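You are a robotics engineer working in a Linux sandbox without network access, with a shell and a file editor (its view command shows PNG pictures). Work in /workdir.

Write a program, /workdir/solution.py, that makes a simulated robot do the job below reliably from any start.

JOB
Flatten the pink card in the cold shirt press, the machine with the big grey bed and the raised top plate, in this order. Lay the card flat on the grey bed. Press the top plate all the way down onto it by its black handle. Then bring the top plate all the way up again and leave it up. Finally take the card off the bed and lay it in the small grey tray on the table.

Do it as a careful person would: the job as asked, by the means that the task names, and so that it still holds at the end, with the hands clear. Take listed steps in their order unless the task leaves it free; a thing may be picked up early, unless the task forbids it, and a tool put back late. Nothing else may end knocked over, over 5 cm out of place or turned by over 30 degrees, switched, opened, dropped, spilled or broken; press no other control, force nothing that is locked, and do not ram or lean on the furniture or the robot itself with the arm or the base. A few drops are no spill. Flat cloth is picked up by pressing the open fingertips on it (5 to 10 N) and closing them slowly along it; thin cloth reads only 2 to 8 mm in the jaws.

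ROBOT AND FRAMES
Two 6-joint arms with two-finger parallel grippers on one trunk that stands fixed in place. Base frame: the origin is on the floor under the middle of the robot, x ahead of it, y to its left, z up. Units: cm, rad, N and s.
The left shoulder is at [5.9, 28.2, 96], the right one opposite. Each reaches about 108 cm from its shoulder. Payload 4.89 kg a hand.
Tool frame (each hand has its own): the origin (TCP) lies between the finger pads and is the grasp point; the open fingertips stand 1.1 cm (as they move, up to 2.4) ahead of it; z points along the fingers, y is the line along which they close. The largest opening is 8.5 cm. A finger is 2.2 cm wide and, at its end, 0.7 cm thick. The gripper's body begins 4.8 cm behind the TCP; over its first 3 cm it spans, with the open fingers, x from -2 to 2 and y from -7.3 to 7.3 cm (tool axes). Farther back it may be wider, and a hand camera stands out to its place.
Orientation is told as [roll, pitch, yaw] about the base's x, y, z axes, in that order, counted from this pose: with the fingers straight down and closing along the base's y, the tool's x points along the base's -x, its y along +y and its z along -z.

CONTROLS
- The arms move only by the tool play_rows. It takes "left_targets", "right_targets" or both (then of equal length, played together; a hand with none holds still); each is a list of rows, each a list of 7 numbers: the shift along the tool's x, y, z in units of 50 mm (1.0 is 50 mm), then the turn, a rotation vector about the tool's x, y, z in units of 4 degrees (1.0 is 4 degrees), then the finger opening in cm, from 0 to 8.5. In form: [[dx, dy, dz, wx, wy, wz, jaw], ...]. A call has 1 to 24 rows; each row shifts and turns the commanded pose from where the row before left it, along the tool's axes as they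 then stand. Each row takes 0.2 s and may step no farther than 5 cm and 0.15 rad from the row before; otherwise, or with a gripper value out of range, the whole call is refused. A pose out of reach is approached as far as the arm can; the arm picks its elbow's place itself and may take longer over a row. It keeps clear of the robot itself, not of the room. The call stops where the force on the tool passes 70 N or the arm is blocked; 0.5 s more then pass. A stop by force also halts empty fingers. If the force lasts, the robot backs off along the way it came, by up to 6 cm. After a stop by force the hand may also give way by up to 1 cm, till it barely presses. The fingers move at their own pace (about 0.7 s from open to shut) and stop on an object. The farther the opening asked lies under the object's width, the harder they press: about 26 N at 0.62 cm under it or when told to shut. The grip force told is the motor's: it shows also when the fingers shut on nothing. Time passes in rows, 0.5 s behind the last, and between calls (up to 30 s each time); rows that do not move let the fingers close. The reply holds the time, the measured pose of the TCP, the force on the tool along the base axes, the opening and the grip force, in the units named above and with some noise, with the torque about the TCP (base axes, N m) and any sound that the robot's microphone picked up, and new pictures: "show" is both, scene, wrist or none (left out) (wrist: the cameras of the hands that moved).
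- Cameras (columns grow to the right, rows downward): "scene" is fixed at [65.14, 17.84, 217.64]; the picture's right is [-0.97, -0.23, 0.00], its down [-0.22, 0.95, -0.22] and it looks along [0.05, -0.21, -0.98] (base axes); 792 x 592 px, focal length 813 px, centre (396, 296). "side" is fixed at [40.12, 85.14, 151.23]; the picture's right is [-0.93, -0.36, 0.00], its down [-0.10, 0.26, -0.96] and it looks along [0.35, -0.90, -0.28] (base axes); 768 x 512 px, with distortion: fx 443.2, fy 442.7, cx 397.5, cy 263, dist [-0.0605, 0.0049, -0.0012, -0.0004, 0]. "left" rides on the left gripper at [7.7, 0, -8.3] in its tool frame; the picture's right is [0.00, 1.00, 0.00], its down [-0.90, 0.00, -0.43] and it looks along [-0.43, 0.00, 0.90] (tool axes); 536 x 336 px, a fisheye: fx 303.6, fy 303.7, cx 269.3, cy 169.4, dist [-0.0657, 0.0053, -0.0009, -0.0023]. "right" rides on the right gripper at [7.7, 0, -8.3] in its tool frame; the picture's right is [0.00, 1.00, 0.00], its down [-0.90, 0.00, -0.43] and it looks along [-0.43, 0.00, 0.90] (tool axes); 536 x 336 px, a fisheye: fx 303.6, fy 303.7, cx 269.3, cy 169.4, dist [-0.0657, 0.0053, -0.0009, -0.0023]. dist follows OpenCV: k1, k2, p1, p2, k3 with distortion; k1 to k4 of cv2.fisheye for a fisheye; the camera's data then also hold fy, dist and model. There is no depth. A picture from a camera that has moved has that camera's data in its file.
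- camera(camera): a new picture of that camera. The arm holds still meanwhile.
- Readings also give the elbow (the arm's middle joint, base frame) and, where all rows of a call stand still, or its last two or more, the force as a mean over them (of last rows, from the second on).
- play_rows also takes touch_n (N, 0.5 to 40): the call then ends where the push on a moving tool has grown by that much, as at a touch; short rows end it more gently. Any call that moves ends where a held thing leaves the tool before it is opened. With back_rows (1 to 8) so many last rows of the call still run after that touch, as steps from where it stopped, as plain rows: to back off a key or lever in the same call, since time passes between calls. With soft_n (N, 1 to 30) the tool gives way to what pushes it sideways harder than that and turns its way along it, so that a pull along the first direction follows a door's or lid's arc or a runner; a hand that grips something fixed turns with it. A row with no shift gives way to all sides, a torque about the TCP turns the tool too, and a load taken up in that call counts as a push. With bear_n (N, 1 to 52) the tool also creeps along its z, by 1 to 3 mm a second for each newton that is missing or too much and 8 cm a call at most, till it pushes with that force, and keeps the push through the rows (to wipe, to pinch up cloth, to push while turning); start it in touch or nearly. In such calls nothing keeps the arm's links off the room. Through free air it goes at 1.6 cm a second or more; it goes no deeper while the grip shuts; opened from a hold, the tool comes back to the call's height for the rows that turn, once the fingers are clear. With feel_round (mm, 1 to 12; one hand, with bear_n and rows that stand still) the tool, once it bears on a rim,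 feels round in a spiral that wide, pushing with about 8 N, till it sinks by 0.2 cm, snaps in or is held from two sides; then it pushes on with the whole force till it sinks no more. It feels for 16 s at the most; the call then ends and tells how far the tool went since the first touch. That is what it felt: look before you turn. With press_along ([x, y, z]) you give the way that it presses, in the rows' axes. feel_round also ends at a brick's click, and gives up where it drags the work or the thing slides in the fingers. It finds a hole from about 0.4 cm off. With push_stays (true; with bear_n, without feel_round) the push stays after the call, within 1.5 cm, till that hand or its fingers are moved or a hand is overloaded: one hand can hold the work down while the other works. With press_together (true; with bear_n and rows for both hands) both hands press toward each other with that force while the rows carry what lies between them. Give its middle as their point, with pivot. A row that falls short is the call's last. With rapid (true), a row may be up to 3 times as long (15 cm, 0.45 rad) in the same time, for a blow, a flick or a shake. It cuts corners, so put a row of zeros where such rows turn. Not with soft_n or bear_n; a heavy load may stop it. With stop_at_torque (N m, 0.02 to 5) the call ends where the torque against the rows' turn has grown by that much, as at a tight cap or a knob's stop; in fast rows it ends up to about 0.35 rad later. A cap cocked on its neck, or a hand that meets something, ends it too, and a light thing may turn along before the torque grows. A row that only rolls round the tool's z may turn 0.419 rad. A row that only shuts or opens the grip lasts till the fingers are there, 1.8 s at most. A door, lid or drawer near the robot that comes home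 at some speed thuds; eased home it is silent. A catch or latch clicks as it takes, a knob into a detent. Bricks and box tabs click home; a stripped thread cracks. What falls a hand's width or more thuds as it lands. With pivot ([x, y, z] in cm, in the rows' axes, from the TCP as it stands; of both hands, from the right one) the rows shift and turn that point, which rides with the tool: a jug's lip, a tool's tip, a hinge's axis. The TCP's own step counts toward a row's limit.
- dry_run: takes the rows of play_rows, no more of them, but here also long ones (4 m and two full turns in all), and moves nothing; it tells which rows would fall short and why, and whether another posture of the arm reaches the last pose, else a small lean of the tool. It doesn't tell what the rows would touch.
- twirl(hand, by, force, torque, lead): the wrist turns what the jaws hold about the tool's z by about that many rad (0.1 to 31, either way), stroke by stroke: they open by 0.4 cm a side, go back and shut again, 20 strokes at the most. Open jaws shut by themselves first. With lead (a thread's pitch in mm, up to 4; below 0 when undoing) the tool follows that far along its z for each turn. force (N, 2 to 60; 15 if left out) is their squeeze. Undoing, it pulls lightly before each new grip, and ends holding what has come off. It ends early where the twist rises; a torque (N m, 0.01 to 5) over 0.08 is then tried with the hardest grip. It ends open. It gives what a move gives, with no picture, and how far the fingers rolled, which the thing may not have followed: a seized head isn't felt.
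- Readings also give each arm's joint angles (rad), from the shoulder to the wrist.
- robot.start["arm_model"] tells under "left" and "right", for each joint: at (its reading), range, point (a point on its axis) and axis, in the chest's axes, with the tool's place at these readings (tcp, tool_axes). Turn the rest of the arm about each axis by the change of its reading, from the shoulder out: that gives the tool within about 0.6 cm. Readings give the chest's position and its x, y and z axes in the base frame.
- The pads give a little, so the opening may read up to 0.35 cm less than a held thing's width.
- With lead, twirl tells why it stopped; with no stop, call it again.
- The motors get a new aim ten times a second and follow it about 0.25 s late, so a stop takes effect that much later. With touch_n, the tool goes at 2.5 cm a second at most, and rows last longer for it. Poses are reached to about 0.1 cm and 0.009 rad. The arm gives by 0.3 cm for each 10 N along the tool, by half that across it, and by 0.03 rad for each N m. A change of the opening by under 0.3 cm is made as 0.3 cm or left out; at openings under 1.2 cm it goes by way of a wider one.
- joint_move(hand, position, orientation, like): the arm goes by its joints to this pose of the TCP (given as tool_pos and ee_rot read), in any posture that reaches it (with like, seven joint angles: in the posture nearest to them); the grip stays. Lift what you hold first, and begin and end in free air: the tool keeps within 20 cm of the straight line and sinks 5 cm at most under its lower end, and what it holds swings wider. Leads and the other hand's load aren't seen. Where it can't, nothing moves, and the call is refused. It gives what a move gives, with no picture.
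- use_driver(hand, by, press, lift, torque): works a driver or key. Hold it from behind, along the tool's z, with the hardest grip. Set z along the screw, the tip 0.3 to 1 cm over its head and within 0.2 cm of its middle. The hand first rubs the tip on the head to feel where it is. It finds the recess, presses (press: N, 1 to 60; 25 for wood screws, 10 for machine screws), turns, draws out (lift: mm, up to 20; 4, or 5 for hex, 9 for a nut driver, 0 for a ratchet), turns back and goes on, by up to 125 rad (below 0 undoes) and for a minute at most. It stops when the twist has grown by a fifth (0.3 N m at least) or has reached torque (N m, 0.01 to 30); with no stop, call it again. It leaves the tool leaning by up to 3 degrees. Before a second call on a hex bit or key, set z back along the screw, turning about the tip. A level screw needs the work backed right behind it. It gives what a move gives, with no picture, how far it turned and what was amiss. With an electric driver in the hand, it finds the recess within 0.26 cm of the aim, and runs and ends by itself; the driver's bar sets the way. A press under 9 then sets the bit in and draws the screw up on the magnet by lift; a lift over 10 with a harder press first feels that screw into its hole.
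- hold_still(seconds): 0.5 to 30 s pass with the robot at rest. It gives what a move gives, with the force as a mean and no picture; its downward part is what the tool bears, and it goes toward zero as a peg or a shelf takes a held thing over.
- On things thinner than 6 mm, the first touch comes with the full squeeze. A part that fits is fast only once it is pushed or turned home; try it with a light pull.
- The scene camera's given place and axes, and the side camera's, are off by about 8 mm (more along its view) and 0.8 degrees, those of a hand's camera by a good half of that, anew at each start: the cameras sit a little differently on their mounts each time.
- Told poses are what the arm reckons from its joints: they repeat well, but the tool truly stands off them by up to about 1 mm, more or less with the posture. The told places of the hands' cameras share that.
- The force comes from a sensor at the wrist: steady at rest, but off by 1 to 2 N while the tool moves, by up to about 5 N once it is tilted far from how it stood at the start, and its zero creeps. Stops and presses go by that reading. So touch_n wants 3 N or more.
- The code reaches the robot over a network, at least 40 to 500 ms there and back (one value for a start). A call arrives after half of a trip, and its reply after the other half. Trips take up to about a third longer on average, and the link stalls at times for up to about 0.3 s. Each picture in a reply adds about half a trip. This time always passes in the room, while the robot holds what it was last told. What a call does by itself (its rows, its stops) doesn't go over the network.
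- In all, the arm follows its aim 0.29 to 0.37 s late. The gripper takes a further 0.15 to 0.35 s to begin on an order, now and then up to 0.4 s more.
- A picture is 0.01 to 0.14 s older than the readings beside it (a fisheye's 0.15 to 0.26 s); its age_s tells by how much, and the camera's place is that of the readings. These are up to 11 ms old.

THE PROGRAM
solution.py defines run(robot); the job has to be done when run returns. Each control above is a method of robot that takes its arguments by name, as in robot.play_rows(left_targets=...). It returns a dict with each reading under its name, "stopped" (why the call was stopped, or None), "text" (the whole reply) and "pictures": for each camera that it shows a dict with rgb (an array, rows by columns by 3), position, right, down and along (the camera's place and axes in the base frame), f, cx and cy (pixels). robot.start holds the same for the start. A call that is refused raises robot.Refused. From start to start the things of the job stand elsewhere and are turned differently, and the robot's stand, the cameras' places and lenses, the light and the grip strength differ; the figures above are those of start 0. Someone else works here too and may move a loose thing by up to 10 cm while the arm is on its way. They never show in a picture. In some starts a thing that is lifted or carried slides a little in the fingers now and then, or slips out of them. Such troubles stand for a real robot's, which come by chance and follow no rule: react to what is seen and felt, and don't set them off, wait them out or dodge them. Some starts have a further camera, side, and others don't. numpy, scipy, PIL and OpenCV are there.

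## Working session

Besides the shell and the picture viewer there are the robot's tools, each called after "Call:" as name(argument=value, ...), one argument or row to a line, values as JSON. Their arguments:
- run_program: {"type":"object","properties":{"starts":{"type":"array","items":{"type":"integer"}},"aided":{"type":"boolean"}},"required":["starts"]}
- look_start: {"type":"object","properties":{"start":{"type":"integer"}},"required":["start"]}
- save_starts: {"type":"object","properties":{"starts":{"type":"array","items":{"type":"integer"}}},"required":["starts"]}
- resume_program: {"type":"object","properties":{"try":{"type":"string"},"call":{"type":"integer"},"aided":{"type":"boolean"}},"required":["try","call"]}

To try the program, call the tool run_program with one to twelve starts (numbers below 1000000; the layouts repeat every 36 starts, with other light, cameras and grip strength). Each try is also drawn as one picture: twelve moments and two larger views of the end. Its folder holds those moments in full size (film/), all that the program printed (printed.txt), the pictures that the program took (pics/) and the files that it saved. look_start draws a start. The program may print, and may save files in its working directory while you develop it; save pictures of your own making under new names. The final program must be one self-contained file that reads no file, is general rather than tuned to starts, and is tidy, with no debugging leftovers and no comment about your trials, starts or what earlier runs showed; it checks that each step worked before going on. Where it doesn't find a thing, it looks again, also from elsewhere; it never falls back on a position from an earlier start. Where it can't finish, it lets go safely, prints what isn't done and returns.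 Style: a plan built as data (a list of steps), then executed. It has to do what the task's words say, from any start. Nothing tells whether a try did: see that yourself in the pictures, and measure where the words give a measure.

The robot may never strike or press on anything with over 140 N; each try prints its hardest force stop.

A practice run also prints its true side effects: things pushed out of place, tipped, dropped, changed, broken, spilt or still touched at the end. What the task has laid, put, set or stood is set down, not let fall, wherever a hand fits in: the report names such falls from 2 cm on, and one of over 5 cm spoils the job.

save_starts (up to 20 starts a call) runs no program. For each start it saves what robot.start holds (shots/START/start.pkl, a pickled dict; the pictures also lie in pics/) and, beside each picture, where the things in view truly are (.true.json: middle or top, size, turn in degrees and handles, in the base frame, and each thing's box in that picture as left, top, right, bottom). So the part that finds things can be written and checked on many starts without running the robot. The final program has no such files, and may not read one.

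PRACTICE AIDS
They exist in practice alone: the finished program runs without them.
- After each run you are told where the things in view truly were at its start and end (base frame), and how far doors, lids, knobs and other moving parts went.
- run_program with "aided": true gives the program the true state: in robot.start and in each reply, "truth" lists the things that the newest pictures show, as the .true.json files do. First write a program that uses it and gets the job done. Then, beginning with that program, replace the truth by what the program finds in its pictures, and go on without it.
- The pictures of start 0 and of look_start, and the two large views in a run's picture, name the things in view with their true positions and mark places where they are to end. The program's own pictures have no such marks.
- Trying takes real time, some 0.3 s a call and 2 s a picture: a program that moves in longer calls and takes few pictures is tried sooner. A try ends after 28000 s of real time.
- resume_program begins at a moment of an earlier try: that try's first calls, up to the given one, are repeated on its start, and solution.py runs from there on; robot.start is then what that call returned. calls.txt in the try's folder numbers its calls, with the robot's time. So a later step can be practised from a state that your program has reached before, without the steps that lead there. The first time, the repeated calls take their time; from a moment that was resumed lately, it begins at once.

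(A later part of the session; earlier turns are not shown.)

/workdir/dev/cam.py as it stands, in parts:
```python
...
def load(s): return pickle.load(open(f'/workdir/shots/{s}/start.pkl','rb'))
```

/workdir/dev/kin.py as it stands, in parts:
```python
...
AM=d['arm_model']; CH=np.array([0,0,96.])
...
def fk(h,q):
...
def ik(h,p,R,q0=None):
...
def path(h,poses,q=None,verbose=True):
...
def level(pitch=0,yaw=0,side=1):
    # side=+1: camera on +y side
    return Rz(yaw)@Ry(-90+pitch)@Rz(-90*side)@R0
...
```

View /workdir/runs/024_start90008/film.png

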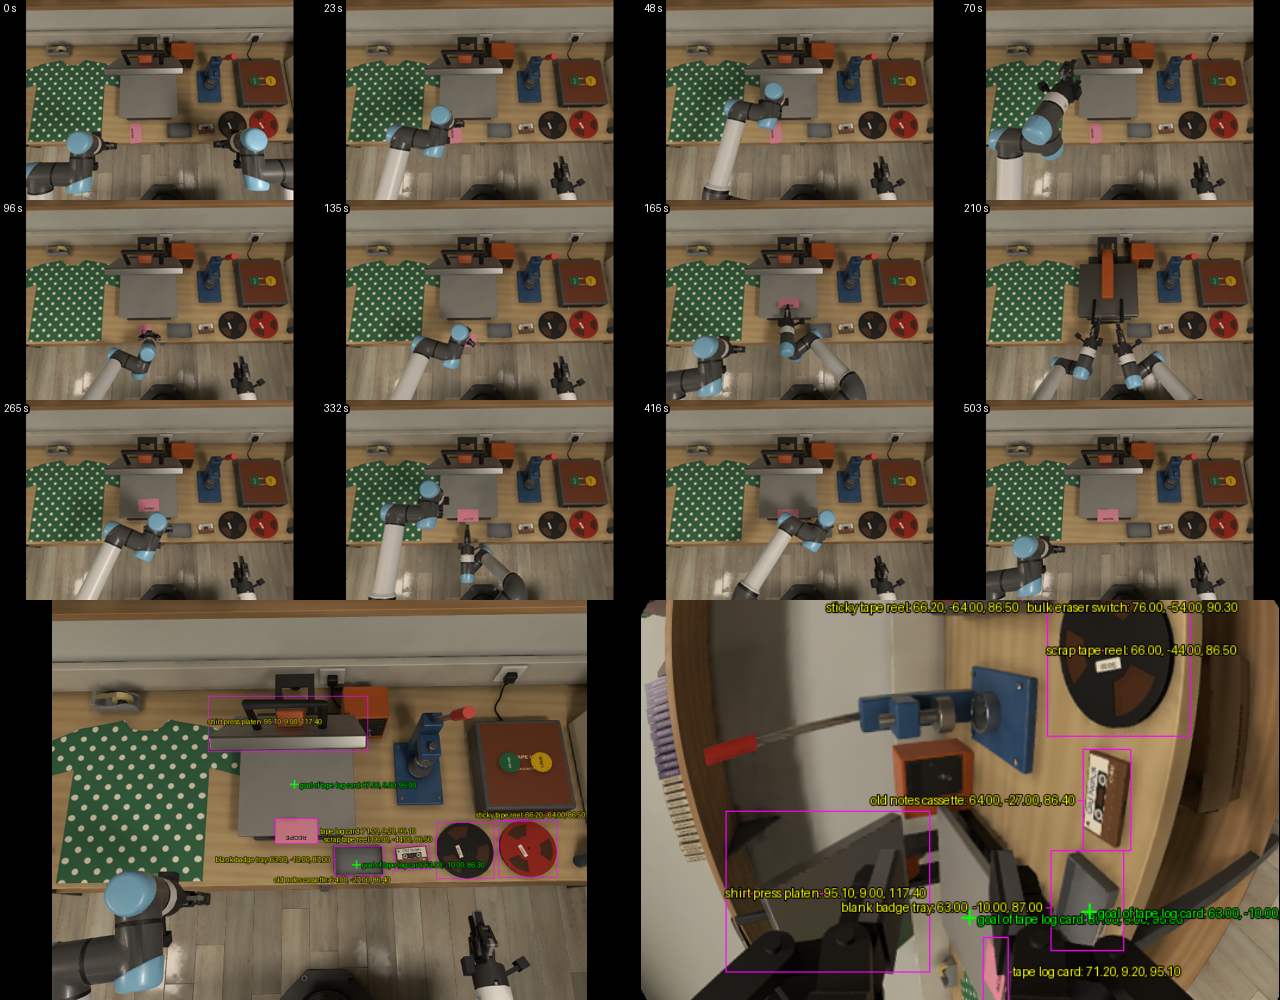

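View /workdir/runs/024_start90005/film.png

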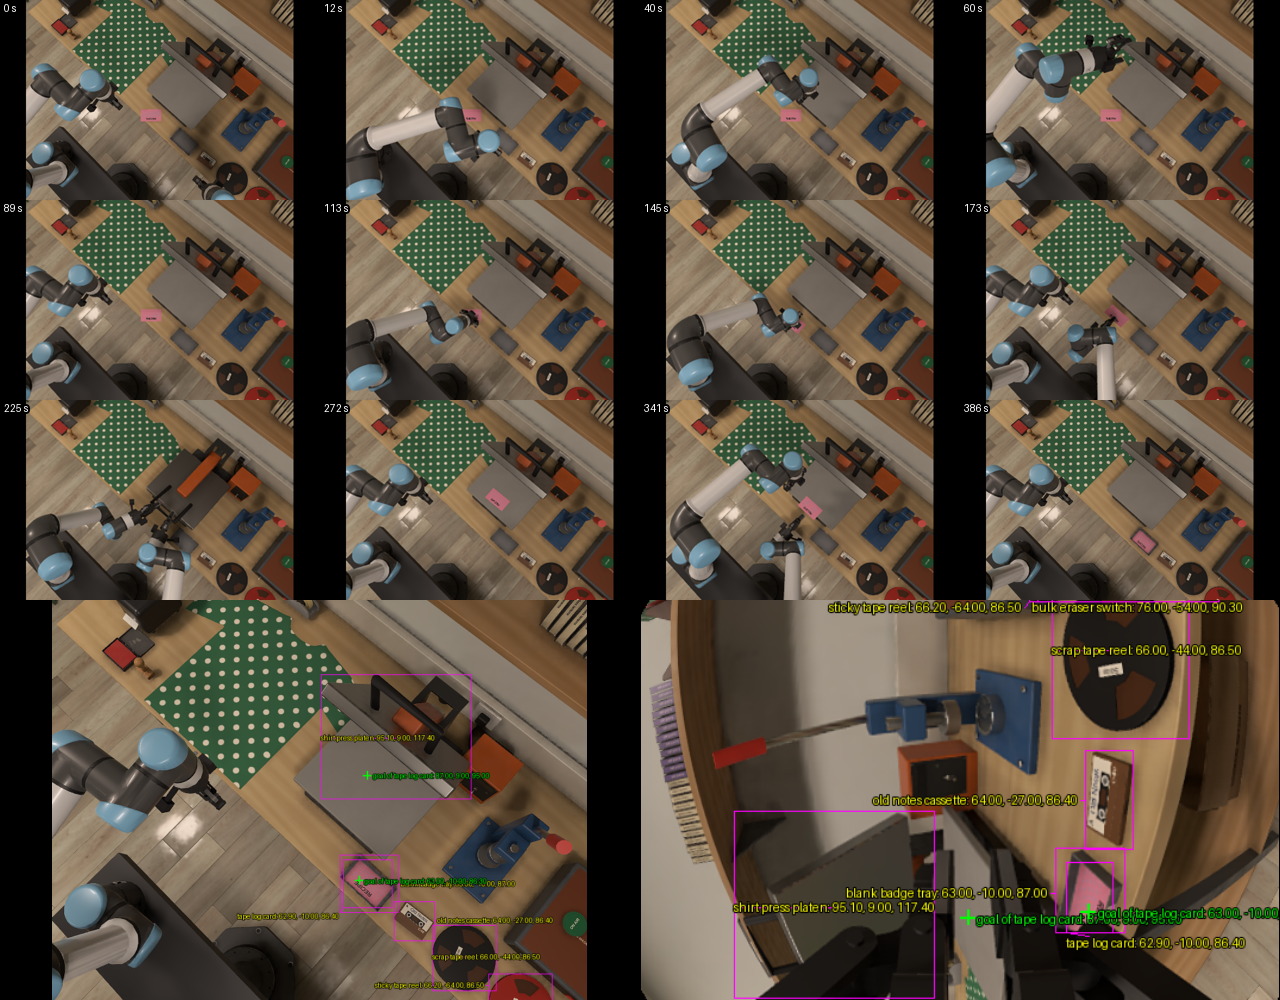

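```bash
cd /workdir/runs; head -12 024_start90008/calls.txt; echo; sed -n 150,200p 024_start90008/calls.txt | tr '\n' ';'; echo; echo; sed -n 38,100p 024_start90005/calls.txt | tr '\n' ';'; ls 024_start90005/pics | grep png | tr '\n' ' '; echo; cat ../dev/z_dev.py; cat ../dev/kin.py; cat ../dev/test_resume.py
```

```text
1 1.7 s play_rows
2 2.7 s play_rows
3 7.8 s play_rows
4 9.0 s play_rows
5 10.0 s play_rows
6 11.2 s play_rows
7 11.3 s camera
8 13.0 s play_rows
9 14.2 s hold_still
10 14.3 s camera
11 18.0 s play_rows
12 19.1 s hold_still

150 313.5 s play_rows;151 314.9 s play_rows;152 319.1 s play_rows;153 320.6 s play_rows;154 322.6 s play_rows;155 323.8 s hold_still;156 323.9 s camera;157 326.3 s play_rows;158 331.9 s play_rows;159 333.0 s hold_still;160 333.2 s camera;161 336.1 s play_rows;162 339.9 s play_rows;163 340.9 s play_rows;164 346.5 s play_rows;165 347.6 s play_rows;166 351.4 s play_rows;167 352.6 s hold_still;168 352.7 s camera;169 356.7 s play_rows;170 357.7 s play_rows;171 361.5 s play_rows;172 362.6 s hold_still;173 362.8 s camera;174 366.6 s play_rows;175 367.8 s hold_still;176 367.9 s camera;177 371.0 s play_rows;178 372.2 s hold_still;179 372.4 s camera;180 374.6 s play_rows;181 380.3 s play_rows;182 381.4 s hold_still;183 381.6 s camera;184 384.5 s play_rows;185 388.3 s play_rows;186 389.3 s play_rows;187 394.9 s play_rows;188 396.1 s play_rows;189 399.8 s play_rows;190 401.0 s hold_still;191 401.1 s camera;192 405.1 s play_rows;193 406.1 s play_rows;194 409.9 s play_rows;195 411.0 s hold_still;196 411.1 s camera;197 415.0 s play_rows;198 416.1 s hold_still;199 416.3 s camera;200 419.3 s play_rows;

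38 66.0 s play_rows;39 69.7 s play_rows;40 70.8 s hold_still;41 70.9 s camera;42 74.7 s play_rows;43 79.4 s play_rows;44 80.5 s hold_still;45 80.6 s camera;46 82.7 s play_rows;47 84.0 s play_rows;48 85.0 s play_rows;49 89.5 s play_rows;50 90.4 s play_rows;51 94.1 s play_rows;52 95.2 s hold_still;53 95.3 s camera;54 99.1 s play_rows;55 100.0 s play_rows;56 103.7 s play_rows;57 104.8 s hold_still;58 104.9 s camera;59 108.7 s play_rows;60 113.4 s play_rows;61 114.5 s hold_still;62 114.6 s camera;63 116.6 s play_rows;64 117.9 s play_rows;65 120.4 s play_rows;66 121.5 s play_rows;67 126.0 s play_rows;68 127.1 s hold_still;69 127.2 s camera;70 129.6 s play_rows;71 134.3 s play_rows;72 135.4 s hold_still;73 135.5 s camera;74 138.6 s play_rows;75 139.9 s play_rows;76 145.4 s play_rows;77 147.9 s play_rows;78 149.4 s play_rows;79 151.5 s play_rows;80 152.6 s hold_still;81 152.7 s camera;82 154.9 s play_rows;83 160.4 s play_rows;84 161.5 s hold_still;85 161.6 s camera;86 164.2 s play_rows;87 165.7 s play_rows;88 169.4 s play_rows;89 170.6 s play_rows;90 173.2 s play_rows;91 176.0 s play_rows;92 178.2 s play_rows;93 179.6 s play_rows;94 182.0 s play_rows;95 187.5 s play_rows;96 188.6 s play_rows;97 192.5 s play_rows;98 193.6 s hold_still;99 193.7 s camera;100 197.8 s play_rows;000_left.png 000_right.png 000_scene.png 000_side.png 004_scene.png 007_left.png 011_left.png 015_left.png 018_left.png 022_left.png 026_left.png 029_left.png 033_left.png 037_left.png 040_left.png 046_left.png 051_left.png 057_left.png 067_left.png 073_left.png 078_left.png 087_left.png 092_left.png 101_left.png 106_left.png 123_left.png 155_left.png 160_left.png 163_left.png 166_left.png 171_left.png 174_left.png 177_left.png 181_left.png 189_left.png 193_left.png 201_left.png 206_left.png 217_left.png 225_left.png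 


# ---------------------------------------------------------------- DEV ONLY
import pickle, functools, traceback
np.set_printoptions(precision=2, suppress=True, linewidth=220)
_F = open("log.txt", "w"); _VIEWS = []; _TRUTH = {}; _STACK = []; _JOB = []
def _log(*a): print(*a, file=_F, flush=True)
class _Spy:
    def __init__(s, robot):
        s._r = robot; s.start = robot.start; s.Refused = robot.Refused; s.n = 0; s._take(robot.start)
    def _take(s, r):
        for t in r.get("truth") or []: _TRUTH[t["name"] + ("/top" if "top" in t else "")] = t
    def __getattr__(s, name):
        def call(**kw):
            r = getattr(s._r, name)(**kw); s.n += 1; s._take(r); where = _STACK[-1] if _STACK else ""
            if name == "camera":
                j = _JOB[0]
                _VIEWS.append(dict(tag=f"{s.n}", where=where, cam=kw["camera"], pic=r["pictures"][kw["camera"]], truth=dict(_TRUTH), mount=j.mount.copy(), left=j.left.pose, right=j.right.pose))
                _log(f"#{s.n} {where} CAM {kw['camera']}")
            elif name != "hold_still":
                h = "right" if "right_targets" in kw or kw.get("hand") == "right" else "left"
                extra = [l for l in r["text"].split("\n") if not l.startswith(("time", "left_", "right_", "chest", "stopped", "stops so far")) and "joints allow" not in l]
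                st = r["stopped"] or ""
                opts = {k: v for k, v in kw.items() if k in ("touch_n", "bear_n")}
                o = "left" if h == "right" else "right"
                both = f" {o}F={np.array(r[o + '_wrist_force'])}" if where in ("free_catch", "turn_plate") and o + "_wrist_force" in r else ""
                _log(f"#{s.n} {where} t={r['time']:.0f} {h[0]} p={np.array(r[h + '_tool_pos'])} F={np.array(r[h + '_wrist_force'])} gap={r[h + '_finger_gap']} g={r[h + '_gripper_force']}{both}", *opts.items(), "TOUCH" if "as much as" in st else st, *extra)
            return r
        return call
def _true():
    o = {}
    k = _TRUTH.get("tape log card")
    if k: o["card"] = frame(k["centre"][0], k["centre"][1], k["centre"][2] + 0.14, yaw=k["yaw"] + 90)
    k = _TRUTH.get("blank badge tray")
    if k: o["tray"] = frame(k["centre"][0], k["centre"][1], k["centre"][2] + 1, yaw=k["yaw"] + 90)
    k = _TRUTH.get("shirt press bed/top")
    if k: o["bed"] = frame(*np.array(k["top"]) - [17, 0, 0]); o["table"] = o["bed"] @ frame(-14, 0, -9)
    return o
_SHOW = dict(find_card_and_table="card table", find_bed="bed table", find_tray="tray", find_card="card", check_in_tray="tray", hover_over_tray="held", find_handle="plate", check_plate_down="plate", spot_card="")
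def _wrap(name, f):
    @functools.wraps(f)
    def g(self, *a, **k):
        if not _JOB: _JOB.append(self)
        _STACK.append(name)
        try: res = f(self, *a, **k)
        except Setback as e: _log("SETBACK", name, e); raise
        finally: _STACK.pop()
        T = _true()
        for what in _SHOW.get(name, "").split():
            if what == "plate": _log("   == plate %.2f" % self.plate, "true", _TRUTH.get("shirt press platen", {}).get("now")); continue
            est = self.right.pose @ self.held if what == "held" else getattr(self, what)
            if est is None: continue
            t = T.get("card" if what == "held" else what)
            _log("   ==", what, np.array(offset(np.eye(4), est)), "err", None if t is None else np.array(offset(t, est)), ("flat", bool(self.lies_flat()), "tilt %.0f true" % tilt(est), _TRUTH.get("tape log card", {}).get("tilt")) if name == "find_card" else "")
        if name == "spot_card": _log("   ==", name, res[:3, 3])
        if name in ("grip_card", "hover_over_tray"): _log("   == inhand", np.array(offset(inv(level(RIGHT, 0)), self.held)))
        return res
    return g
for _n, _f in list(vars(Job).items()):
    if callable(_f) and not _n.startswith("_") and _n not in ("travel", "look", "carry", "handle_pose", "felt_angle", "tray_floor", "in_tray", "lane", "lies_flat", "sweep"):
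        setattr(Job, _n, _wrap(_n, _f))
PLAN = [Step(s.goal, [getattr(Job, a.__name__) for a in s.actions], getattr(Job, s.check.__name__)) for s in PLAN]
_fit, _search = fit, search
def _nm(shape): return {id(CARD): "card", id(TRAY): "tray", id(BED): "bed", id(TABLE): "table"}[id(shape)]
def fit(views, shape, pose, freedom, calibrate=False):
    p, m = _fit(views, shape, pose, freedom, calibrate)
    _log("      fit", _nm(shape), len(views), "share %.2f" % m, np.array(offset(np.eye(4), p)), "tilt %.1f" % tilt(p)); return p, m
def search(views, shape, *a):
    c, p = _search(views, shape, *a); _log("      search", _nm(shape), "contrast %.2f" % c); return c, p
_still = still_there
def still_there(view, shape, pose, *a):
    r = _still(view, shape, pose, *a); _log("   == still", _nm(shape), r); return r
_run = run
def run(robot):
    try: _run(_Spy(robot))
    except Exception: _log(traceback.format_exc()); raise
    finally: pickle.dump(_VIEWS, open("views.pkl", "wb"))
import pickle,numpy as np
from scipy.spatial.transform import Rotation as Rot
from scipy.optimize import least_squares
d=pickle.load(open('/workdir/shots/0/start.pkl','rb'))
AM=d['arm_model']; CH=np.array([0,0,96.])
R0=np.diag([-1.,1,-1])
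def fk(h,q):
    m=AM[h]; R=np.eye(3); t=np.zeros(3); pts=[]
    for i in range(7):
        p=np.array(m['point'][i]); a=np.array(m['axis'][i],float)
        pts.append(R@p+t+CH)
        if not a.any(): continue
        Ri=Rot.from_rotvec(a/np.linalg.norm(a)*(q[i]-m['at'][i])).as_matrix()
        t=R@(p-Ri@p)+t; R=R@Ri
    return R@np.array(m['tcp'])+t+CH, R@np.array(m['tool_axes']).T, np.array(pts)
def ik(h,p,R,q0=None):
    m=AM[h]; q0=np.array(m['at'] if q0 is None else q0,float)
    idx=[0,1,3,4,5,6]
    def f(x):
        q=q0.copy(); q[idx]=x
        pp,RR,_=fk(h,q)
        return np.r_[pp-p,30*Rot.from_matrix(RR@R.T).as_rotvec()]
    lo=np.array(m['range'])[idx,0];hi=np.array(m['range'])[idx,1]
    r=least_squares(f,np.clip(q0[idx],lo+1e-6,hi-1e-6),bounds=(lo,hi))
    q=q0.copy(); q[idx]=r.x
    return q,np.linalg.norm(r.fun)
def path(h,poses,q=None,verbose=True):
    q=np.array(AM[h]['at']) if q is None else q
    for name,p,R in poses:
        p0,Ra,_=fk(h,q); rv=Rot.from_matrix(R@Ra.T).as_rotvec(); worst=0
        for s in np.linspace(0,1,12)[1:]:
            q,e=ik(h,p0+(np.array(p)-p0)*s,Rot.from_rotvec(rv*s).as_matrix()@Ra,q); worst=max(worst,e)
        pts=fk(h,q)[2]
        if verbose: print(f'{name:12s}',np.round(q[[0,1,3,4,5,6]],2),'err %.2f/%.2f'%(e,worst),'elbow',pts[3].round(0),'w1',pts[4].round(0),'w2',pts[6].round(0))
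    return q
def Rz(a): return Rot.from_euler('z',a,degrees=True).as_matrix()
def Ry(a): return Rot.from_euler('y',a,degrees=True).as_matrix()
def Rx(a): return Rot.from_euler('x',a,degrees=True).as_matrix()
def level(pitch=0,yaw=0,side=1):
    # side=+1: camera on +y side
    return Rz(yaw)@Ry(-90+pitch)@Rz(-90*side)@R0
if __name__=='__main__':
  for side in (1,-1):
   for bx,by in ((87,-1),(87,9),(92,9),(92,-1)):
    print('side',side,bx,by, level(0,0,side)[:,0].round(2))
    o=np.array([bx-87,by,0])
    path('left',[('above',o+[62,0,100],R0),('card',o+[60,0,88],R0),('back',o+[48,0,105],R0),('turn',o+[48,0,100],level(45,0,side)),('grip0',o+[48,0,86],level(0,0,side)),('grip',o+[53,0,86],level(0,0,side)),
      ('bed',o+[67.5,0,95],level(0,0,side)),('pre',o+[70,0,135],level(0,0,side)),('handle',o+[88,3,141],level(0,0,side)),('handle10',o+[88,3,141],level(10,0,side)),('closed',o+[65,3,106],level(10,0,side)),('bedV',o+[80,0,97],Ry(-20)@R0),('bed',o+[67.5,0,95],level(0,0,side)),('tray',o+[60,-19,90],level(30,0,side))])
# test harness: resume with the fixed things taken from the truth
def run(robot):
    spy = _Spy(robot); job = Job(spy); _JOB.append(job)
    spy.camera(camera="scene"); T = _true()
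    job.table, job.bed, job.tray = T["table"], T["bed"], T["tray"]
    job.hinge = job.bed @ frame(HINGE_BACK, 0, HINGE_UP); job.card = frame(*T["card"][:3, 3])
    try: print(perform(job, PLAN[1].actions), perform(job, [PLAN[1].check]))
    finally: pickle.dump(_VIEWS, open("views.pkl", "wb"))
```

Call:
save_starts(
  starts=[90008,90005],
)

```text
shots/90008: start.pkl, pics/000_scene.true.json, pics/000_right.true.json, pics/000_left.true.json, pics/000_side.true.json
shots/90005: start.pkl, pics/000_scene.true.json, pics/000_right.true.json, pics/000_left.true.json, pics/000_side.true.json
```

```bash
cd /workdir; python3 -c "
import pickle,glob,numpy as np
for s in sorted(glob.glob('shots/*/start.pkl'),key=lambda p:int(p.split('/')[1])):
    d=pickle.load(open(s,'rb'))
    print(s.split('/')[1], d['left_tool_pos'], np.round(d['left_ee_rot'],2), d['right_tool_pos'], np.round(d['right_ee_rot'],2), d['right_joint angles'], d['chest position'])
d=pickle.load(open('shots/90008/start.pkl','rb')); print(d['text']); print(d['arm_model'])
"
```

```text
0 [51.28, 28.21, 122.94] [0. 0. 0.] [51.27, -28.18, 122.93] [0. 0. 0.] [0.009, -0.066, 0.0, 1.412, 1.346, 1.571, 0.009] [0.01, 0.02, 96.0]
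1 [51.23, 28.23, 122.93] [0. 0. 0.] [51.29, -28.19, 122.93] [0. 0. 0.] [0.009, -0.066, 0.0, 1.412, 1.346, 1.571, 0.009] [0.0, -0.01, 96.0]
2 [51.34, 28.28, 122.91] [0. 0. 0.] [51.25, -28.18, 122.96] [0. 0. 0.] [0.009, -0.066, 0.0, 1.412, 1.346, 1.571, 0.009] [0.01, -0.0, 96.02]
3 [51.28, 28.2, 122.96] [0. 0. 0.] [51.25, -28.17, 122.93] [0. 0. 0.] [0.009, -0.066, 0.0, 1.414, 1.346, 1.571, 0.009] [-0.0, 0.0, 95.99]
4 [51.27, 28.21, 122.97] [0. 0. 0.] [51.27, -28.19, 122.95] [0. 0. 0.] [0.009, -0.066, 0.0, 1.412, 1.346, 1.571, 0.009] [-0.01, 0.01, 96.0]
5 [51.25, 28.16, 122.94] [ 0.  0. -0.] [51.19, -28.2, 123.02] [ 0. -0.  0.] [0.009, -0.068, 0.0, 1.414, 1.346, 1.571, 0.009] [0.01, 0.01, 96.02]
6 [51.3, 28.26, 122.96] [0. 0. 0.] [51.28, -28.2, 122.95] [0. 0. 0.] [0.009, -0.066, 0.0, 1.412, 1.346, 1.571, 0.009] [-0.0, 0.0, 95.99]
7 [51.31, 28.23, 122.92] [0. 0. 0.] [51.2, -28.19, 122.93] [0. 0. 0.] [0.009, -0.068, 0.0, 1.414, 1.346, 1.571, 0.009] [-0.0, -0.01, 96.0]
8 [51.32, 28.21, 122.93] [-0.  0.  0.] [51.29, -28.18, 122.91] [0. 0. 0.] [0.009, -0.066, 0.0, 1.412, 1.346, 1.571, 0.009] [-0.01, 0.01, 96.01]
9 [51.28, 28.2, 122.92] [0. 0. 0.] [51.25, -28.24, 122.88] [0. 0. 0.] [0.009, -0.066, 0.0, 1.414, 1.346, 1.571, 0.009] [0.0, 0.01, 95.99]
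10 [51.29, 28.21, 122.96] [-0. -0.  0.] [51.33, -28.16, 122.86] [-0.  0.  0.] [0.009, -0.065, 0.0, 1.414, 1.347, 1.571, 0.005] [-0.02, -0.01, 96.0]
11 [51.23, 28.14, 122.94] [0. 0. 0.] [51.25, -28.22, 122.97] [0. 0. 0.] [0.009, -0.066, 0.0, 1.412, 1.346, 1.571, 0.009] [0.0, 0.01, 96.0]
12 [51.25, 28.19, 122.94] [0. 0. 0.] [51.3, -28.24, 122.95] [-0.  0. -0.] [0.009, -0.066, 0.0, 1.412, 1.346, 1.573, 0.01] [0.0, 0.01, 95.99]
13 [51.29, 28.19, 122.97] [0. 0. 0.] [51.24, -28.19, 122.98] [0. 0. 0.] [0.009, -0.066, 0.0, 1.412, 1.346, 1.571, 0.009] [-0.02, -0.01, 96.0]
14 [51.27, 28.19, 122.95] [0. 0. 0.] [51.28, -28.19, 122.96] [0. 0. 0.] [0.009, -0.066, 0.0, 1.412, 1.346, 1.571, 0.009] [-0.01, 0.03, 95.97]
15 [51.21, 28.15, 122.98] [ 0. -0.  0.] [51.27, -28.21, 122.91] [0. 0. 0.] [0.009, -0.066, 0.0, 1.412, 1.346, 1.571, 0.009] [-0.0, 0.02, 96.0]
16 [51.29, 28.18, 122.96] [0. 0. 0.] [51.25, -28.14, 122.95] [0. 0. 0.] [0.009, -0.066, 0.0, 1.412, 1.346, 1.571, 0.009] [-0.0, 0.01, 95.98]
17 [51.25, 28.25, 122.91] [0. 0. 0.] [51.28, -28.2, 122.97] [0. 0. 0.] [0.009, -0.066, 0.0, 1.412, 1.346, 1.571, 0.009] [-0.02, 0.03, 95.99]
18 [51.27, 28.21, 122.93] [0. 0. 0.] [51.27, -28.21, 122.97] [0. 0. 0.] [0.009, -0.066, 0.0, 1.412, 1.346, 1.571, 0.009] [0.0, 0.0, 96.01]
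19 [51.26, 28.22, 122.94] [0. 0. 0.] [51.25, -28.16, 122.95] [0. 0. 0.] [0.009, -0.068, 0.0, 1.414, 1.346, 1.571, 0.009] [-0.02, 0.0, 95.98]
20 [51.29, 28.22, 122.94] [0. 0. 0.] [51.27, -28.18, 122.95] [0. 0. 0.] [0.009, -0.066, 0.0, 1.412, 1.346, 1.571, 0.009] [0.0, 0.01, 96.01]
21 [51.23, 28.2, 122.93] [ 0.  0. -0.] [51.27, -28.19, 122.92] [0. 0. 0.] [0.009, -0.066, 0.0, 1.412, 1.346, 1.571, 0.009] [0.02, -0.01, 95.98]
22 [51.3, 28.22, 122.95] [0. 0. 0.] [51.28, -28.21, 122.95] [0. 0. 0.] [0.009, -0.066, 0.0, 1.412, 1.346, 1.571, 0.009] [-0.01, -0.01, 96.02]
23 [51.25, 28.2, 122.95] [0. 0. 0.] [51.24, -28.21, 122.91] [0. 0. 0.] [0.009, -0.066, 0.0, 1.414, 1.346, 1.571, 0.009] [0.0, -0.0, 96.0]
24 [51.29, 28.18, 122.9] [0. 0. 0.] [51.21, -28.22, 122.97] [-0.  0.  0.] [0.009, -0.068, 0.0, 1.414, 1.346, 1.573, 0.009] [-0.02, 0.0, 96.0]
25 [51.28, 28.19, 122.96] [0. 0. 0.] [51.24, -28.2, 122.96] [0. 0. 0.] [0.009, -0.068, 0.0, 1.414, 1.346, 1.571, 0.009] [0.01, -0.01, 96.01]
26 [51.29, 28.22, 122.85] [0. 0. 0.] [51.3, -28.24, 122.9] [ 0.  0. -0.] [0.009, -0.066, 0.0, 1.412, 1.346, 1.571, 0.01] [-0.01, -0.0, 95.99]
27 [51.25, 28.21, 122.98] [0. 0. 0.] [51.26, -28.13, 123.0] [ 0. -0.  0.] [0.01, -0.068, 0.0, 1.412, 1.347, 1.571, 0.009] [-0.0, 0.01, 95.99]
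28 [51.26, 28.23, 122.97] [ 0. -0.  0.] [51.24, -28.15, 122.99] [ 0. -0.  0.] [0.009, -0.068, 0.0, 1.412, 1.346, 1.571, 0.009] [0.01, -0.01, 96.0]
29 [51.28, 28.13, 122.96] [ 0.  0. -0.] [51.28, -28.2, 122.96] [0. 0. 0.] [0.009, -0.066, 0.0, 1.412, 1.346, 1.571, 0.009] [0.0, 0.01, 95.99]
30 [51.29, 28.25, 122.99] [0. 0. 0.] [51.26, -28.19, 122.96] [0. 0. 0.] [0.009, -0.066, 0.0, 1.412, 1.346, 1.571, 0.009] [-0.0, 0.0, 96.01]
31 [51.31, 28.2, 122.91] [-0.  0.  0.] [51.29, -28.19, 122.95] [0. 0. 0.] [0.009, -0.066, 0.0, 1.412, 1.346, 1.571, 0.009] [-0.01, 0.01, 96.0]
32 [51.26, 28.17, 122.99] [0. 0. 0.] [51.29, -28.2, 122.94] [0. 0. 0.] [0.009, -0.066, 0.0, 1.412, 1.346, 1.571, 0.009] [-0.01, 0.0, 95.98]
33 [51.29, 28.22, 122.96] [0. 0. 0.] [51.24, -28.21, 122.93] [0. 0. 0.] [0.009, -0.066, 0.0, 1.414, 1.346, 1.571, 0.009] [-0.01, -0.02, 95.99]
34 [51.28, 28.21, 122.96] [0. 0. 0.] [51.3, -28.25, 122.91] [ 0.  0. -0.] [0.007, -0.065, 0.0, 1.412, 1.344, 1.571, 0.01] [-0.02, 0.01, 96.0]
35 [51.32, 28.19, 122.94] [0. 0. 0.] [51.23, -28.16, 122.96] [ 0.  0. -0.] [0.009, -0.068, 0.0, 1.414, 1.346, 1.571, 0.01] [0.02, 0.0, 95.99]
90005 [51.28, 28.17, 123.0] [ 0. -0. -0.] [51.29, -28.17, 122.97] [0. 0. 0.] [0.009, -0.066, 0.0, 1.412, 1.346, 1.571, 0.009] [-0.02, -0.0, 95.99]
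90008 [51.27, 28.2, 122.96] [0. 0. 0.] [51.28, -28.26, 122.89] [-0.  0.  0.] [0.009, -0.066, 0.0, 1.414, 1.347, 1.573, 0.009] [-0.01, 0.01, 96.0]
time: 0.0
left_tool_pos: [51.27, 28.2, 122.96]
left_ee_rot: [0.0, 0.0, 0.0]
left_wrist_force: [0.0, 0.0, 0.0]
left_ft_torque: [0.0, 0.0, 0.0]
left_finger_gap: 8.53
left_gripper_force: 0.0
left_joint angles: [0.009, -0.066, 0.0, 1.412, 1.346, 1.571, 0.009]
left_elbow: [3.21, 41.3, 138.41]
right_tool_pos: [51.28, -28.26, 122.89]
right_ee_rot: [-0.002, 0.0, 0.0]
right_wrist_force: [0.0, 0.0, 0.0]
right_ft_torque: [0.0, 0.0, 0.0]
right_finger_gap: 8.53
right_gripper_force: 0.1
right_joint angles: [0.009, -0.066, 0.0, 1.414, 1.347, 1.573, 0.009]
right_elbow: [3.2, -41.31, 138.4]
chest position: [-0.01, 0.01, 96.0]
chest axes: [[1.0, 0.0, 0.0], [0.0, 1.0, 0.0], [0.0, 0.0, 1.0]]
{'left': {'at': [0.0089, -0.0665, 0.0, 1.41197, 1.34565, 1.57062, 0.00873], 'range': [[-2.96706, 2.96706], [-1.65806, 1.95477], [0.0, 0.0], [0.03491, 2.86234], [-1.15192, 4.76475], [-2.96706, 2.96706], [-3.05433, 3.05433]], 'point': [[6.0, 42.0, 0.0], [5.88, 28.2, 0.0], [5.88, 28.2, 0.0], [3.17, 41.32, 42.41], [41.38, 40.99, 51.16], [41.27, 28.29, 51.16], [51.27, 28.19, 41.16]], 'axis': [[0.0, 0.0, -1.0], [0.0089, 1.0, 0.0], [0.0, 0.0, 0.0], [0.0089, 1.0, 0.0], [-0.0089, -1.0, 0.0], [1.0, -0.0089, 0.0], [0.0, 0.0002, 1.0]], 'slides': [False, False, False, False, False, False, False], 'tcp': [51.27, 28.19, 26.96], 'tool_axes': [[-1.0, 0.0002, 0.0], [0.0002, 1.0, -0.0002], [0.0, -0.0002, -1.0]]}, 'right': {'at': [0.00855, -0.06632, 0.0, 1.41372, 1.3467, 1.57307, 0.00855], 'range': [[-2.96706, 2.96706], [-1.65806, 1.95477], [0.0, 0.0], [0.03491, 2.86234], [-1.15192, 4.76475], [-2.96706, 2.96706], [-3.05433, 3.05433]], 'point': [[6.0, -42.0, 0.0], [5.88, -28.2, 0.0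], [5.88, -28.2, 0.0], [3.18, -41.32, 42.41], [41.4, -41.0, 51.09], [41.29, -28.3, 51.09], [51.28, -28.23, 41.08]], 'axis': [[0.0, 0.0, 1.0], [-0.0086, 1.0, 0.0], [0.0, 0.0, 0.0], [-0.0086, 1.0, 0.0], [0.0086, -1.0, 0.0], [-1.0, -0.0086, 0.0008], [-0.0007, -0.0023, -1.0]], 'slides': [False, False, False, False, False, False, False], 'tcp': [51.27, -28.27, 26.88], 'tool_axes': [[-1.0, -0.0001, 0.0007], [-0.0001, 1.0, -0.0023], [-0.0007, -0.0023, -1.0]]}}
```

```bash
cd /workdir/runs/024_start90005; python3 -c "
from PIL import Image, ImageDraw
names=['046','051','057','067','073','078']
W,H=536,336
m=Image.new('RGB',(W*3,H*2))
for i,n in enumerate(names):
    im=Image.open(f'pics/{n}_left.png').convert('RGB'); ImageDraw.Draw(im).text((5,5),n,fill=(255,255,0))
    m.paste(im,((i%3)*W,(i//3)*H))
m.save('/workdir/dev/m3.png')
"; grep -n "camera" calls.txt | head -20 | tr '\n' ';'
```

```text
3:3 5.4 s camera;6:6 8.3 s camera;9:9 13.1 s camera;12:12 17.1 s camera;15:15 21.9 s camera;18:18 26.6 s camera;21:21 31.3 s camera;24:24 36.2 s camera;27:27 41.2 s camera;30:30 46.1 s camera;33:33 51.1 s camera;37:37 61.6 s camera;41:41 70.9 s camera;45:45 80.6 s camera;53:53 95.3 s camera;58:58 104.9 s camera;62:62 114.6 s camera;69:69 127.2 s camera;73:73 135.5 s camera;81:81 152.7 s camera;
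```

View /workdir/dev/m3.png

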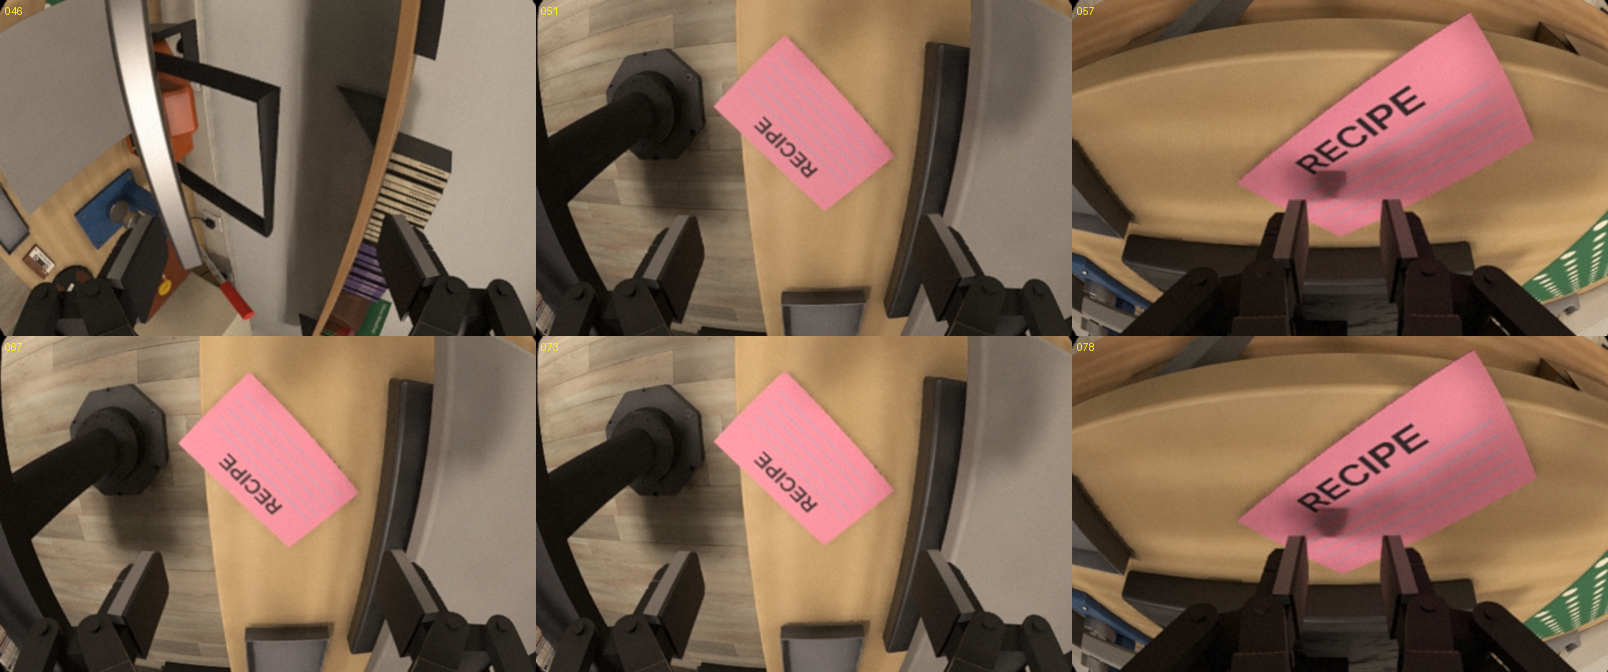

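```bash
cd /workdir; cp solution.py dev/final_v1.py; cat > solution.py <<'EOF'
def run(robot):
    print(robot.start["text"])
EOF
cat > dev/t7.py <<'EOF'
import sys; sys.path.insert(0,'/workdir/dev')
from kin import *
q0=np.array(AM['right']['at']); 
p=np.array([44,-36,112.]); R=level(20,0,-1)
q1,e=ik('right',p,R,[-0.07,-0.41,0,2.12,-0.22,-1.5,1.55]); print(q1.round(3),e)
p0=fk('right',q0)[0]
for s in np.linspace(0,1,11):
    q=q0+(q1-q0)*s; t,RR,pts=fk('right',q)
    d=p-p0; u=np.clip((t-p0)@d/(d@d),0,1)
    print(round(s,1),t.round(1),'off line %.1f'%np.linalg.norm(t-p0-u*d),'z axis',RR[:,2].round(2))
EOF
python3 dev/t7.py
```

```text
[-0.582 -0.651  0.     2.231 -0.402 -1.028  1.349] 1.311260582592061e-11
0.0 [ 51.3 -28.2 122.9] off line 0.0 z axis [-0.  0. -1.]
0.1 [ 45.3 -24.3 121.1] off line 7.1 z axis [-0.18  0.27 -0.95]
0.2 [ 40.5 -20.2 121.5] off line 13.3 z axis [-0.28  0.53 -0.8 ]
0.3 [ 37.9 -16.6 123.4] off line 17.7 z axis [-0.28  0.76 -0.59]
0.4 [ 37.7 -14.2 126. ] off line 19.8 z axis [-0.16  0.92 -0.36]
0.5 [ 39.5 -13.6 128.1] off line 19.4 z axis [ 0.06  0.99 -0.15]
0.6 [ 42.5 -15.2 128.8] off line 16.7 z axis [ 0.33  0.94 -0.  ]
0.7 [ 45.6 -18.9 127.4] off line 11.8 z axis [0.6  0.8  0.04]
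0.8 [ 47.5 -24.2 123.9] off line 5.6 z axis [ 0.83  0.56 -0.01]
0.9 [ 47.2 -30.2 118.5] off line 1.6 z axis [ 0.95  0.28 -0.15]
1.0 [ 44. -36. 112.] off line 0.0 z axis [ 0.94 -0.   -0.34]
```

Call:
resume_program(
  try="024_start90005",
  call=46,
)

```text
start 90005: the program ran to its end; ended at 83 s after 0 calls; force stops 0; side effects: card is still touched; picture: runs/026_start90005/film.png
truly, at the start (base frame, cm): tape log card middle [61.2, 15.5, 86.1], turned 133.0 degrees; shirt press bed top [87.0, 9.0, 95.0], turned -90.0 degrees; shirt press platen middle [95.1, 9.0, 117.4], turned to 55.0 degrees (shut 0.0, open 55.0); blank badge tray top [63.0, -10.0, 86.3], turned -90.0 degrees; old notes cassette middle [64.0, -27.0, 86.4], turned -85.0 degrees; badge press lever middle [92.5, -31.0, 126.8], turned to -0.0 degrees (shut 0.0, open 60.0); scrap tape reel middle [66.0, -44.0, 86.5], turned 15.0 degrees; blank badge tray middle [63.0, -10.0, 87.0], turned -90.0 degrees
truly, at the end (base frame, cm): tape log card middle [61.2, 15.5, 86.1], turned 133.0 degrees; shirt press bed top [87.0, 9.0, 95.0], turned -90.0 degrees; shirt press platen middle [95.1, 9.0, 117.4], turned to 55.0 degrees (shut 0.0, open 55.0); blank badge tray top [63.0, -10.0, 86.3], turned -90.0 degrees; blank badge tray middle [63.0, -10.0, 87.0], turned -90.0 degrees; old notes cassette middle [64.0, -27.0, 86.4], turned -85.0 degrees; scrap tape reel middle [66.0, -44.0, 86.5], turned 15.0 degrees; bulk eraser switch middle [76.0, -54.0, 90.3], turned to -0.0 degrees (shut 0.0, open 50.0); sticky tape reel middle [66.2, -64.0, 86.5], turned 25.0 degrees
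truly, parts that move: shirt press platen turns from 0 (shut) to 55 (open) degrees: 55 at the start, 55 to 55 on the way, 55 at the end; badge press lever turns from 0 (shut) to 60 (open) degrees: -0 at the start, -0 to -0 on the way, -0 at the end; bulk eraser switch turns from 0 (shut) to 50 (open) degrees: -0 at the start, -0 to -0 on the way, -0 at the end; badge press ram slides from 0 (shut) to 52 (open) mm: 0 at the start, 0 to 0 on the way, 0 at the end
time: 82.7
left_tool_pos: [61.17, 13.45, 88.87]
left_ee_rot: [0.005, -0.434, -0.005]
left_wrist_force: [0.3, -1.0, 1.4]
left_ft_torque: [0.1, -0.01, 0.1]
left_finger_gap: 3.01
left_gripper_force: 0.0
left_joint angles: [0.312, 0.38, 0.0, 2.012, 2.808, 1.703, 0.281]
left_elbow: [20.8, 36.51, 135.51]
right_tool_pos: [43.96, -36.0, 111.99]
right_ee_rot: [-1.22, 0.004, 1.571]
right_wrist_force: [-1.7, -1.3, -1.2]
right_ft_torque: [-0.02, -0.21, 0.14]
right_finger_gap: 8.51
right_gripper_force: 0.0
right_joint angles: [-0.579, -0.651, 0.0, 2.231, -0.403, -1.031, 1.346]
right_elbow: [-15.2, -27.31, 129.81]
left joints allow a turn about the tool's z of: [3.316, -2.793]
chest position: [-0.02, -0.0, 95.99]
chest axes: [[1.0, 0.0, 0.0], [0.0, 1.0, 0.0], [0.0, 0.0, 1.0]]
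stopped in row 7 (left hand): the force on the tool changed by as much as was asked; the commanded pose now lies on the row's line, as far along as the tool got
```

Call:
resume_program(
  try="024_start90005",
  call=47,
)

```text
start 90005: the program ran to its end; ended at 84 s after 0 calls; force stops 0; side effects: card is still touched; picture: runs/027_start90005/film.png
truly, at the start (base frame, cm): tape log card middle [61.2, 15.5, 86.1], turned 133.0 degrees; shirt press bed top [87.0, 9.0, 95.0], turned -90.0 degrees; shirt press platen middle [95.1, 9.0, 117.4], turned to 55.0 degrees (shut 0.0, open 55.0); blank badge tray top [63.0, -10.0, 86.3], turned -90.0 degrees; old notes cassette middle [64.0, -27.0, 86.4], turned -85.0 degrees; badge press lever middle [92.5, -31.0, 126.8], turned to -0.0 degrees (shut 0.0, open 60.0); scrap tape reel middle [66.0, -44.0, 86.5], turned 15.0 degrees; blank badge tray middle [63.0, -10.0, 87.0], turned -90.0 degrees
truly, at the end (base frame, cm): tape log card middle [61.2, 15.5, 86.1], turned 133.0 degrees; shirt press bed top [87.0, 9.0, 95.0], turned -90.0 degrees; shirt press platen middle [95.1, 9.0, 117.4], turned to 55.0 degrees (shut 0.0, open 55.0); blank badge tray top [63.0, -10.0, 86.3], turned -90.0 degrees; blank badge tray middle [63.0, -10.0, 87.0], turned -90.0 degrees; old notes cassette middle [64.0, -27.0, 86.4], turned -85.0 degrees; scrap tape reel middle [66.0, -44.0, 86.5], turned 15.0 degrees; bulk eraser switch middle [76.0, -54.0, 90.3], turned to -0.0 degrees (shut 0.0, open 50.0); sticky tape reel middle [66.2, -64.0, 86.5], turned 25.0 degrees
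truly, parts that move: shirt press platen turns from 0 (shut) to 55 (open) degrees: 55 at the start, 55 to 55 on the way, 55 at the end; badge press lever turns from 0 (shut) to 60 (open) degrees: -0 at the start, -0 to -0 on the way, -0 at the end; bulk eraser switch turns from 0 (shut) to 50 (open) degrees: -0 at the start, -0 to -0 on the way, -0 at the end
time: 84.0
left_tool_pos: [61.15, 13.44, 88.84]
left_ee_rot: [0.005, -0.438, -0.005]
left_wrist_force: [-1.3, 0.1, 7.1]
left_mean force: [-0.99, -0.16, 4.82]
left_ft_torque: [0.05, 0.01, 0.07]
left_finger_gap: 3.01
left_gripper_force: 0.4
left_joint angles: [0.312, 0.38, 0.0, 2.016, 2.813, 1.703, 0.281]
left_elbow: [20.81, 36.49, 135.51]
right_tool_pos: [43.94, -35.99, 111.99]
right_ee_rot: [-1.22, 0.004, 1.571]
right_wrist_force: [-1.8, -1.3, -1.3]
right_mean force: [-1.75, -1.16, -1.25]
right_ft_torque: [-0.02, -0.21, 0.13]
right_finger_gap: 8.51
right_gripper_force: 0.2
right_joint angles: [-0.579, -0.651, 0.0, 2.231, -0.403, -1.031, 1.346]
right_elbow: [-15.21, -27.29, 129.8]
left joints allow a turn about the tool's z of: [3.316, -2.793]
chest position: [-0.03, -0.0, 95.99]
chest axes: [[1.0, 0.0, 0.0002], [0.0, 1.0, 0.0], [-0.0002, 0.0, 1.0]]
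```

Call:
resume_program(
  try="024_start90005",
  call=48,
)

```text
start 90005: the program ran to its end; ended at 85 s after 0 calls; force stops 1, the hardest at 70 N; side effects: none; picture: runs/028_start90005/film.png
truly, at the start (base frame, cm): tape log card middle [61.2, 15.5, 86.1], turned 133.0 degrees; shirt press bed top [87.0, 9.0, 95.0], turned -90.0 degrees; shirt press platen middle [95.1, 9.0, 117.4], turned to 55.0 degrees (shut 0.0, open 55.0); blank badge tray top [63.0, -10.0, 86.3], turned -90.0 degrees; old notes cassette middle [64.0, -27.0, 86.4], turned -85.0 degrees; badge press lever middle [92.5, -31.0, 126.8], turned to -0.0 degrees (shut 0.0, open 60.0); scrap tape reel middle [66.0, -44.0, 86.5], turned 15.0 degrees; blank badge tray middle [63.0, -10.0, 87.0], turned -90.0 degrees
truly, at the end (base frame, cm): tape log card middle [61.3, 15.5, 86.1], turned 133.0 degrees; shirt press bed top [87.0, 9.0, 95.0], turned -90.0 degrees; shirt press platen middle [95.1, 9.0, 117.4], turned to 55.0 degrees (shut 0.0, open 55.0); blank badge tray top [63.0, -10.0, 86.3], turned -90.0 degrees; blank badge tray middle [63.0, -10.0, 87.0], turned -90.0 degrees; old notes cassette middle [64.0, -27.0, 86.4], turned -85.0 degrees; scrap tape reel middle [66.0, -44.0, 86.5], turned 15.0 degrees; bulk eraser switch middle [76.0, -54.0, 90.3], turned to -0.0 degrees (shut 0.0, open 50.0); sticky tape reel middle [66.2, -64.0, 86.5], turned 25.0 degrees
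truly, parts that move: shirt press platen turns from 0 (shut) to 55 (open) degrees: 55 at the start, 55 to 55 on the way, 55 at the end; badge press lever turns from 0 (shut) to 60 (open) degrees: -0 at the start, -0 to -0 on the way, -0 at the end; bulk eraser switch turns from 0 (shut) to 50 (open) degrees: -0 at the start, -0 to -0 on the way, -0 at the end
time: 85.0
left_tool_pos: [61.14, 13.37, 88.87]
left_ee_rot: [0.005, -0.434, -0.005]
left_wrist_force: [-0.3, -0.7, 0.4]
left_ft_torque: [0.07, -0.02, 0.06]
left_finger_gap: 3.01
left_gripper_force: 0.0
left_joint angles: [0.314, 0.38, 0.0, 2.012, 2.806, 1.703, 0.283]
left_elbow: [20.8, 36.51, 135.51]
right_tool_pos: [43.96, -36.0, 111.99]
right_ee_rot: [-1.22, 0.004, 1.571]
right_wrist_force: [-1.7, -1.1, -1.1]
right_ft_torque: [-0.03, -0.18, 0.12]
right_finger_gap: 8.51
right_gripper_force: 0.0
right_joint angles: [-0.579, -0.651, 0.0, 2.231, -0.403, -1.031, 1.346]
right_elbow: [-15.2, -27.31, 129.81]
left joints allow a turn about the tool's z of: [3.316, -2.618]
chest position: [-0.02, -0.0, 95.99]
chest axes: [[1.0, 0.0, 0.0], [0.0, 1.0, 0.0], [0.0, 0.0, 1.0]]
stops so far: 1, the hardest at 70 N
stopped in row 2 (left hand): the force on the tool passed its limit at 70 N (the readings are from after the stop); the commanded pose is now the measured one
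```

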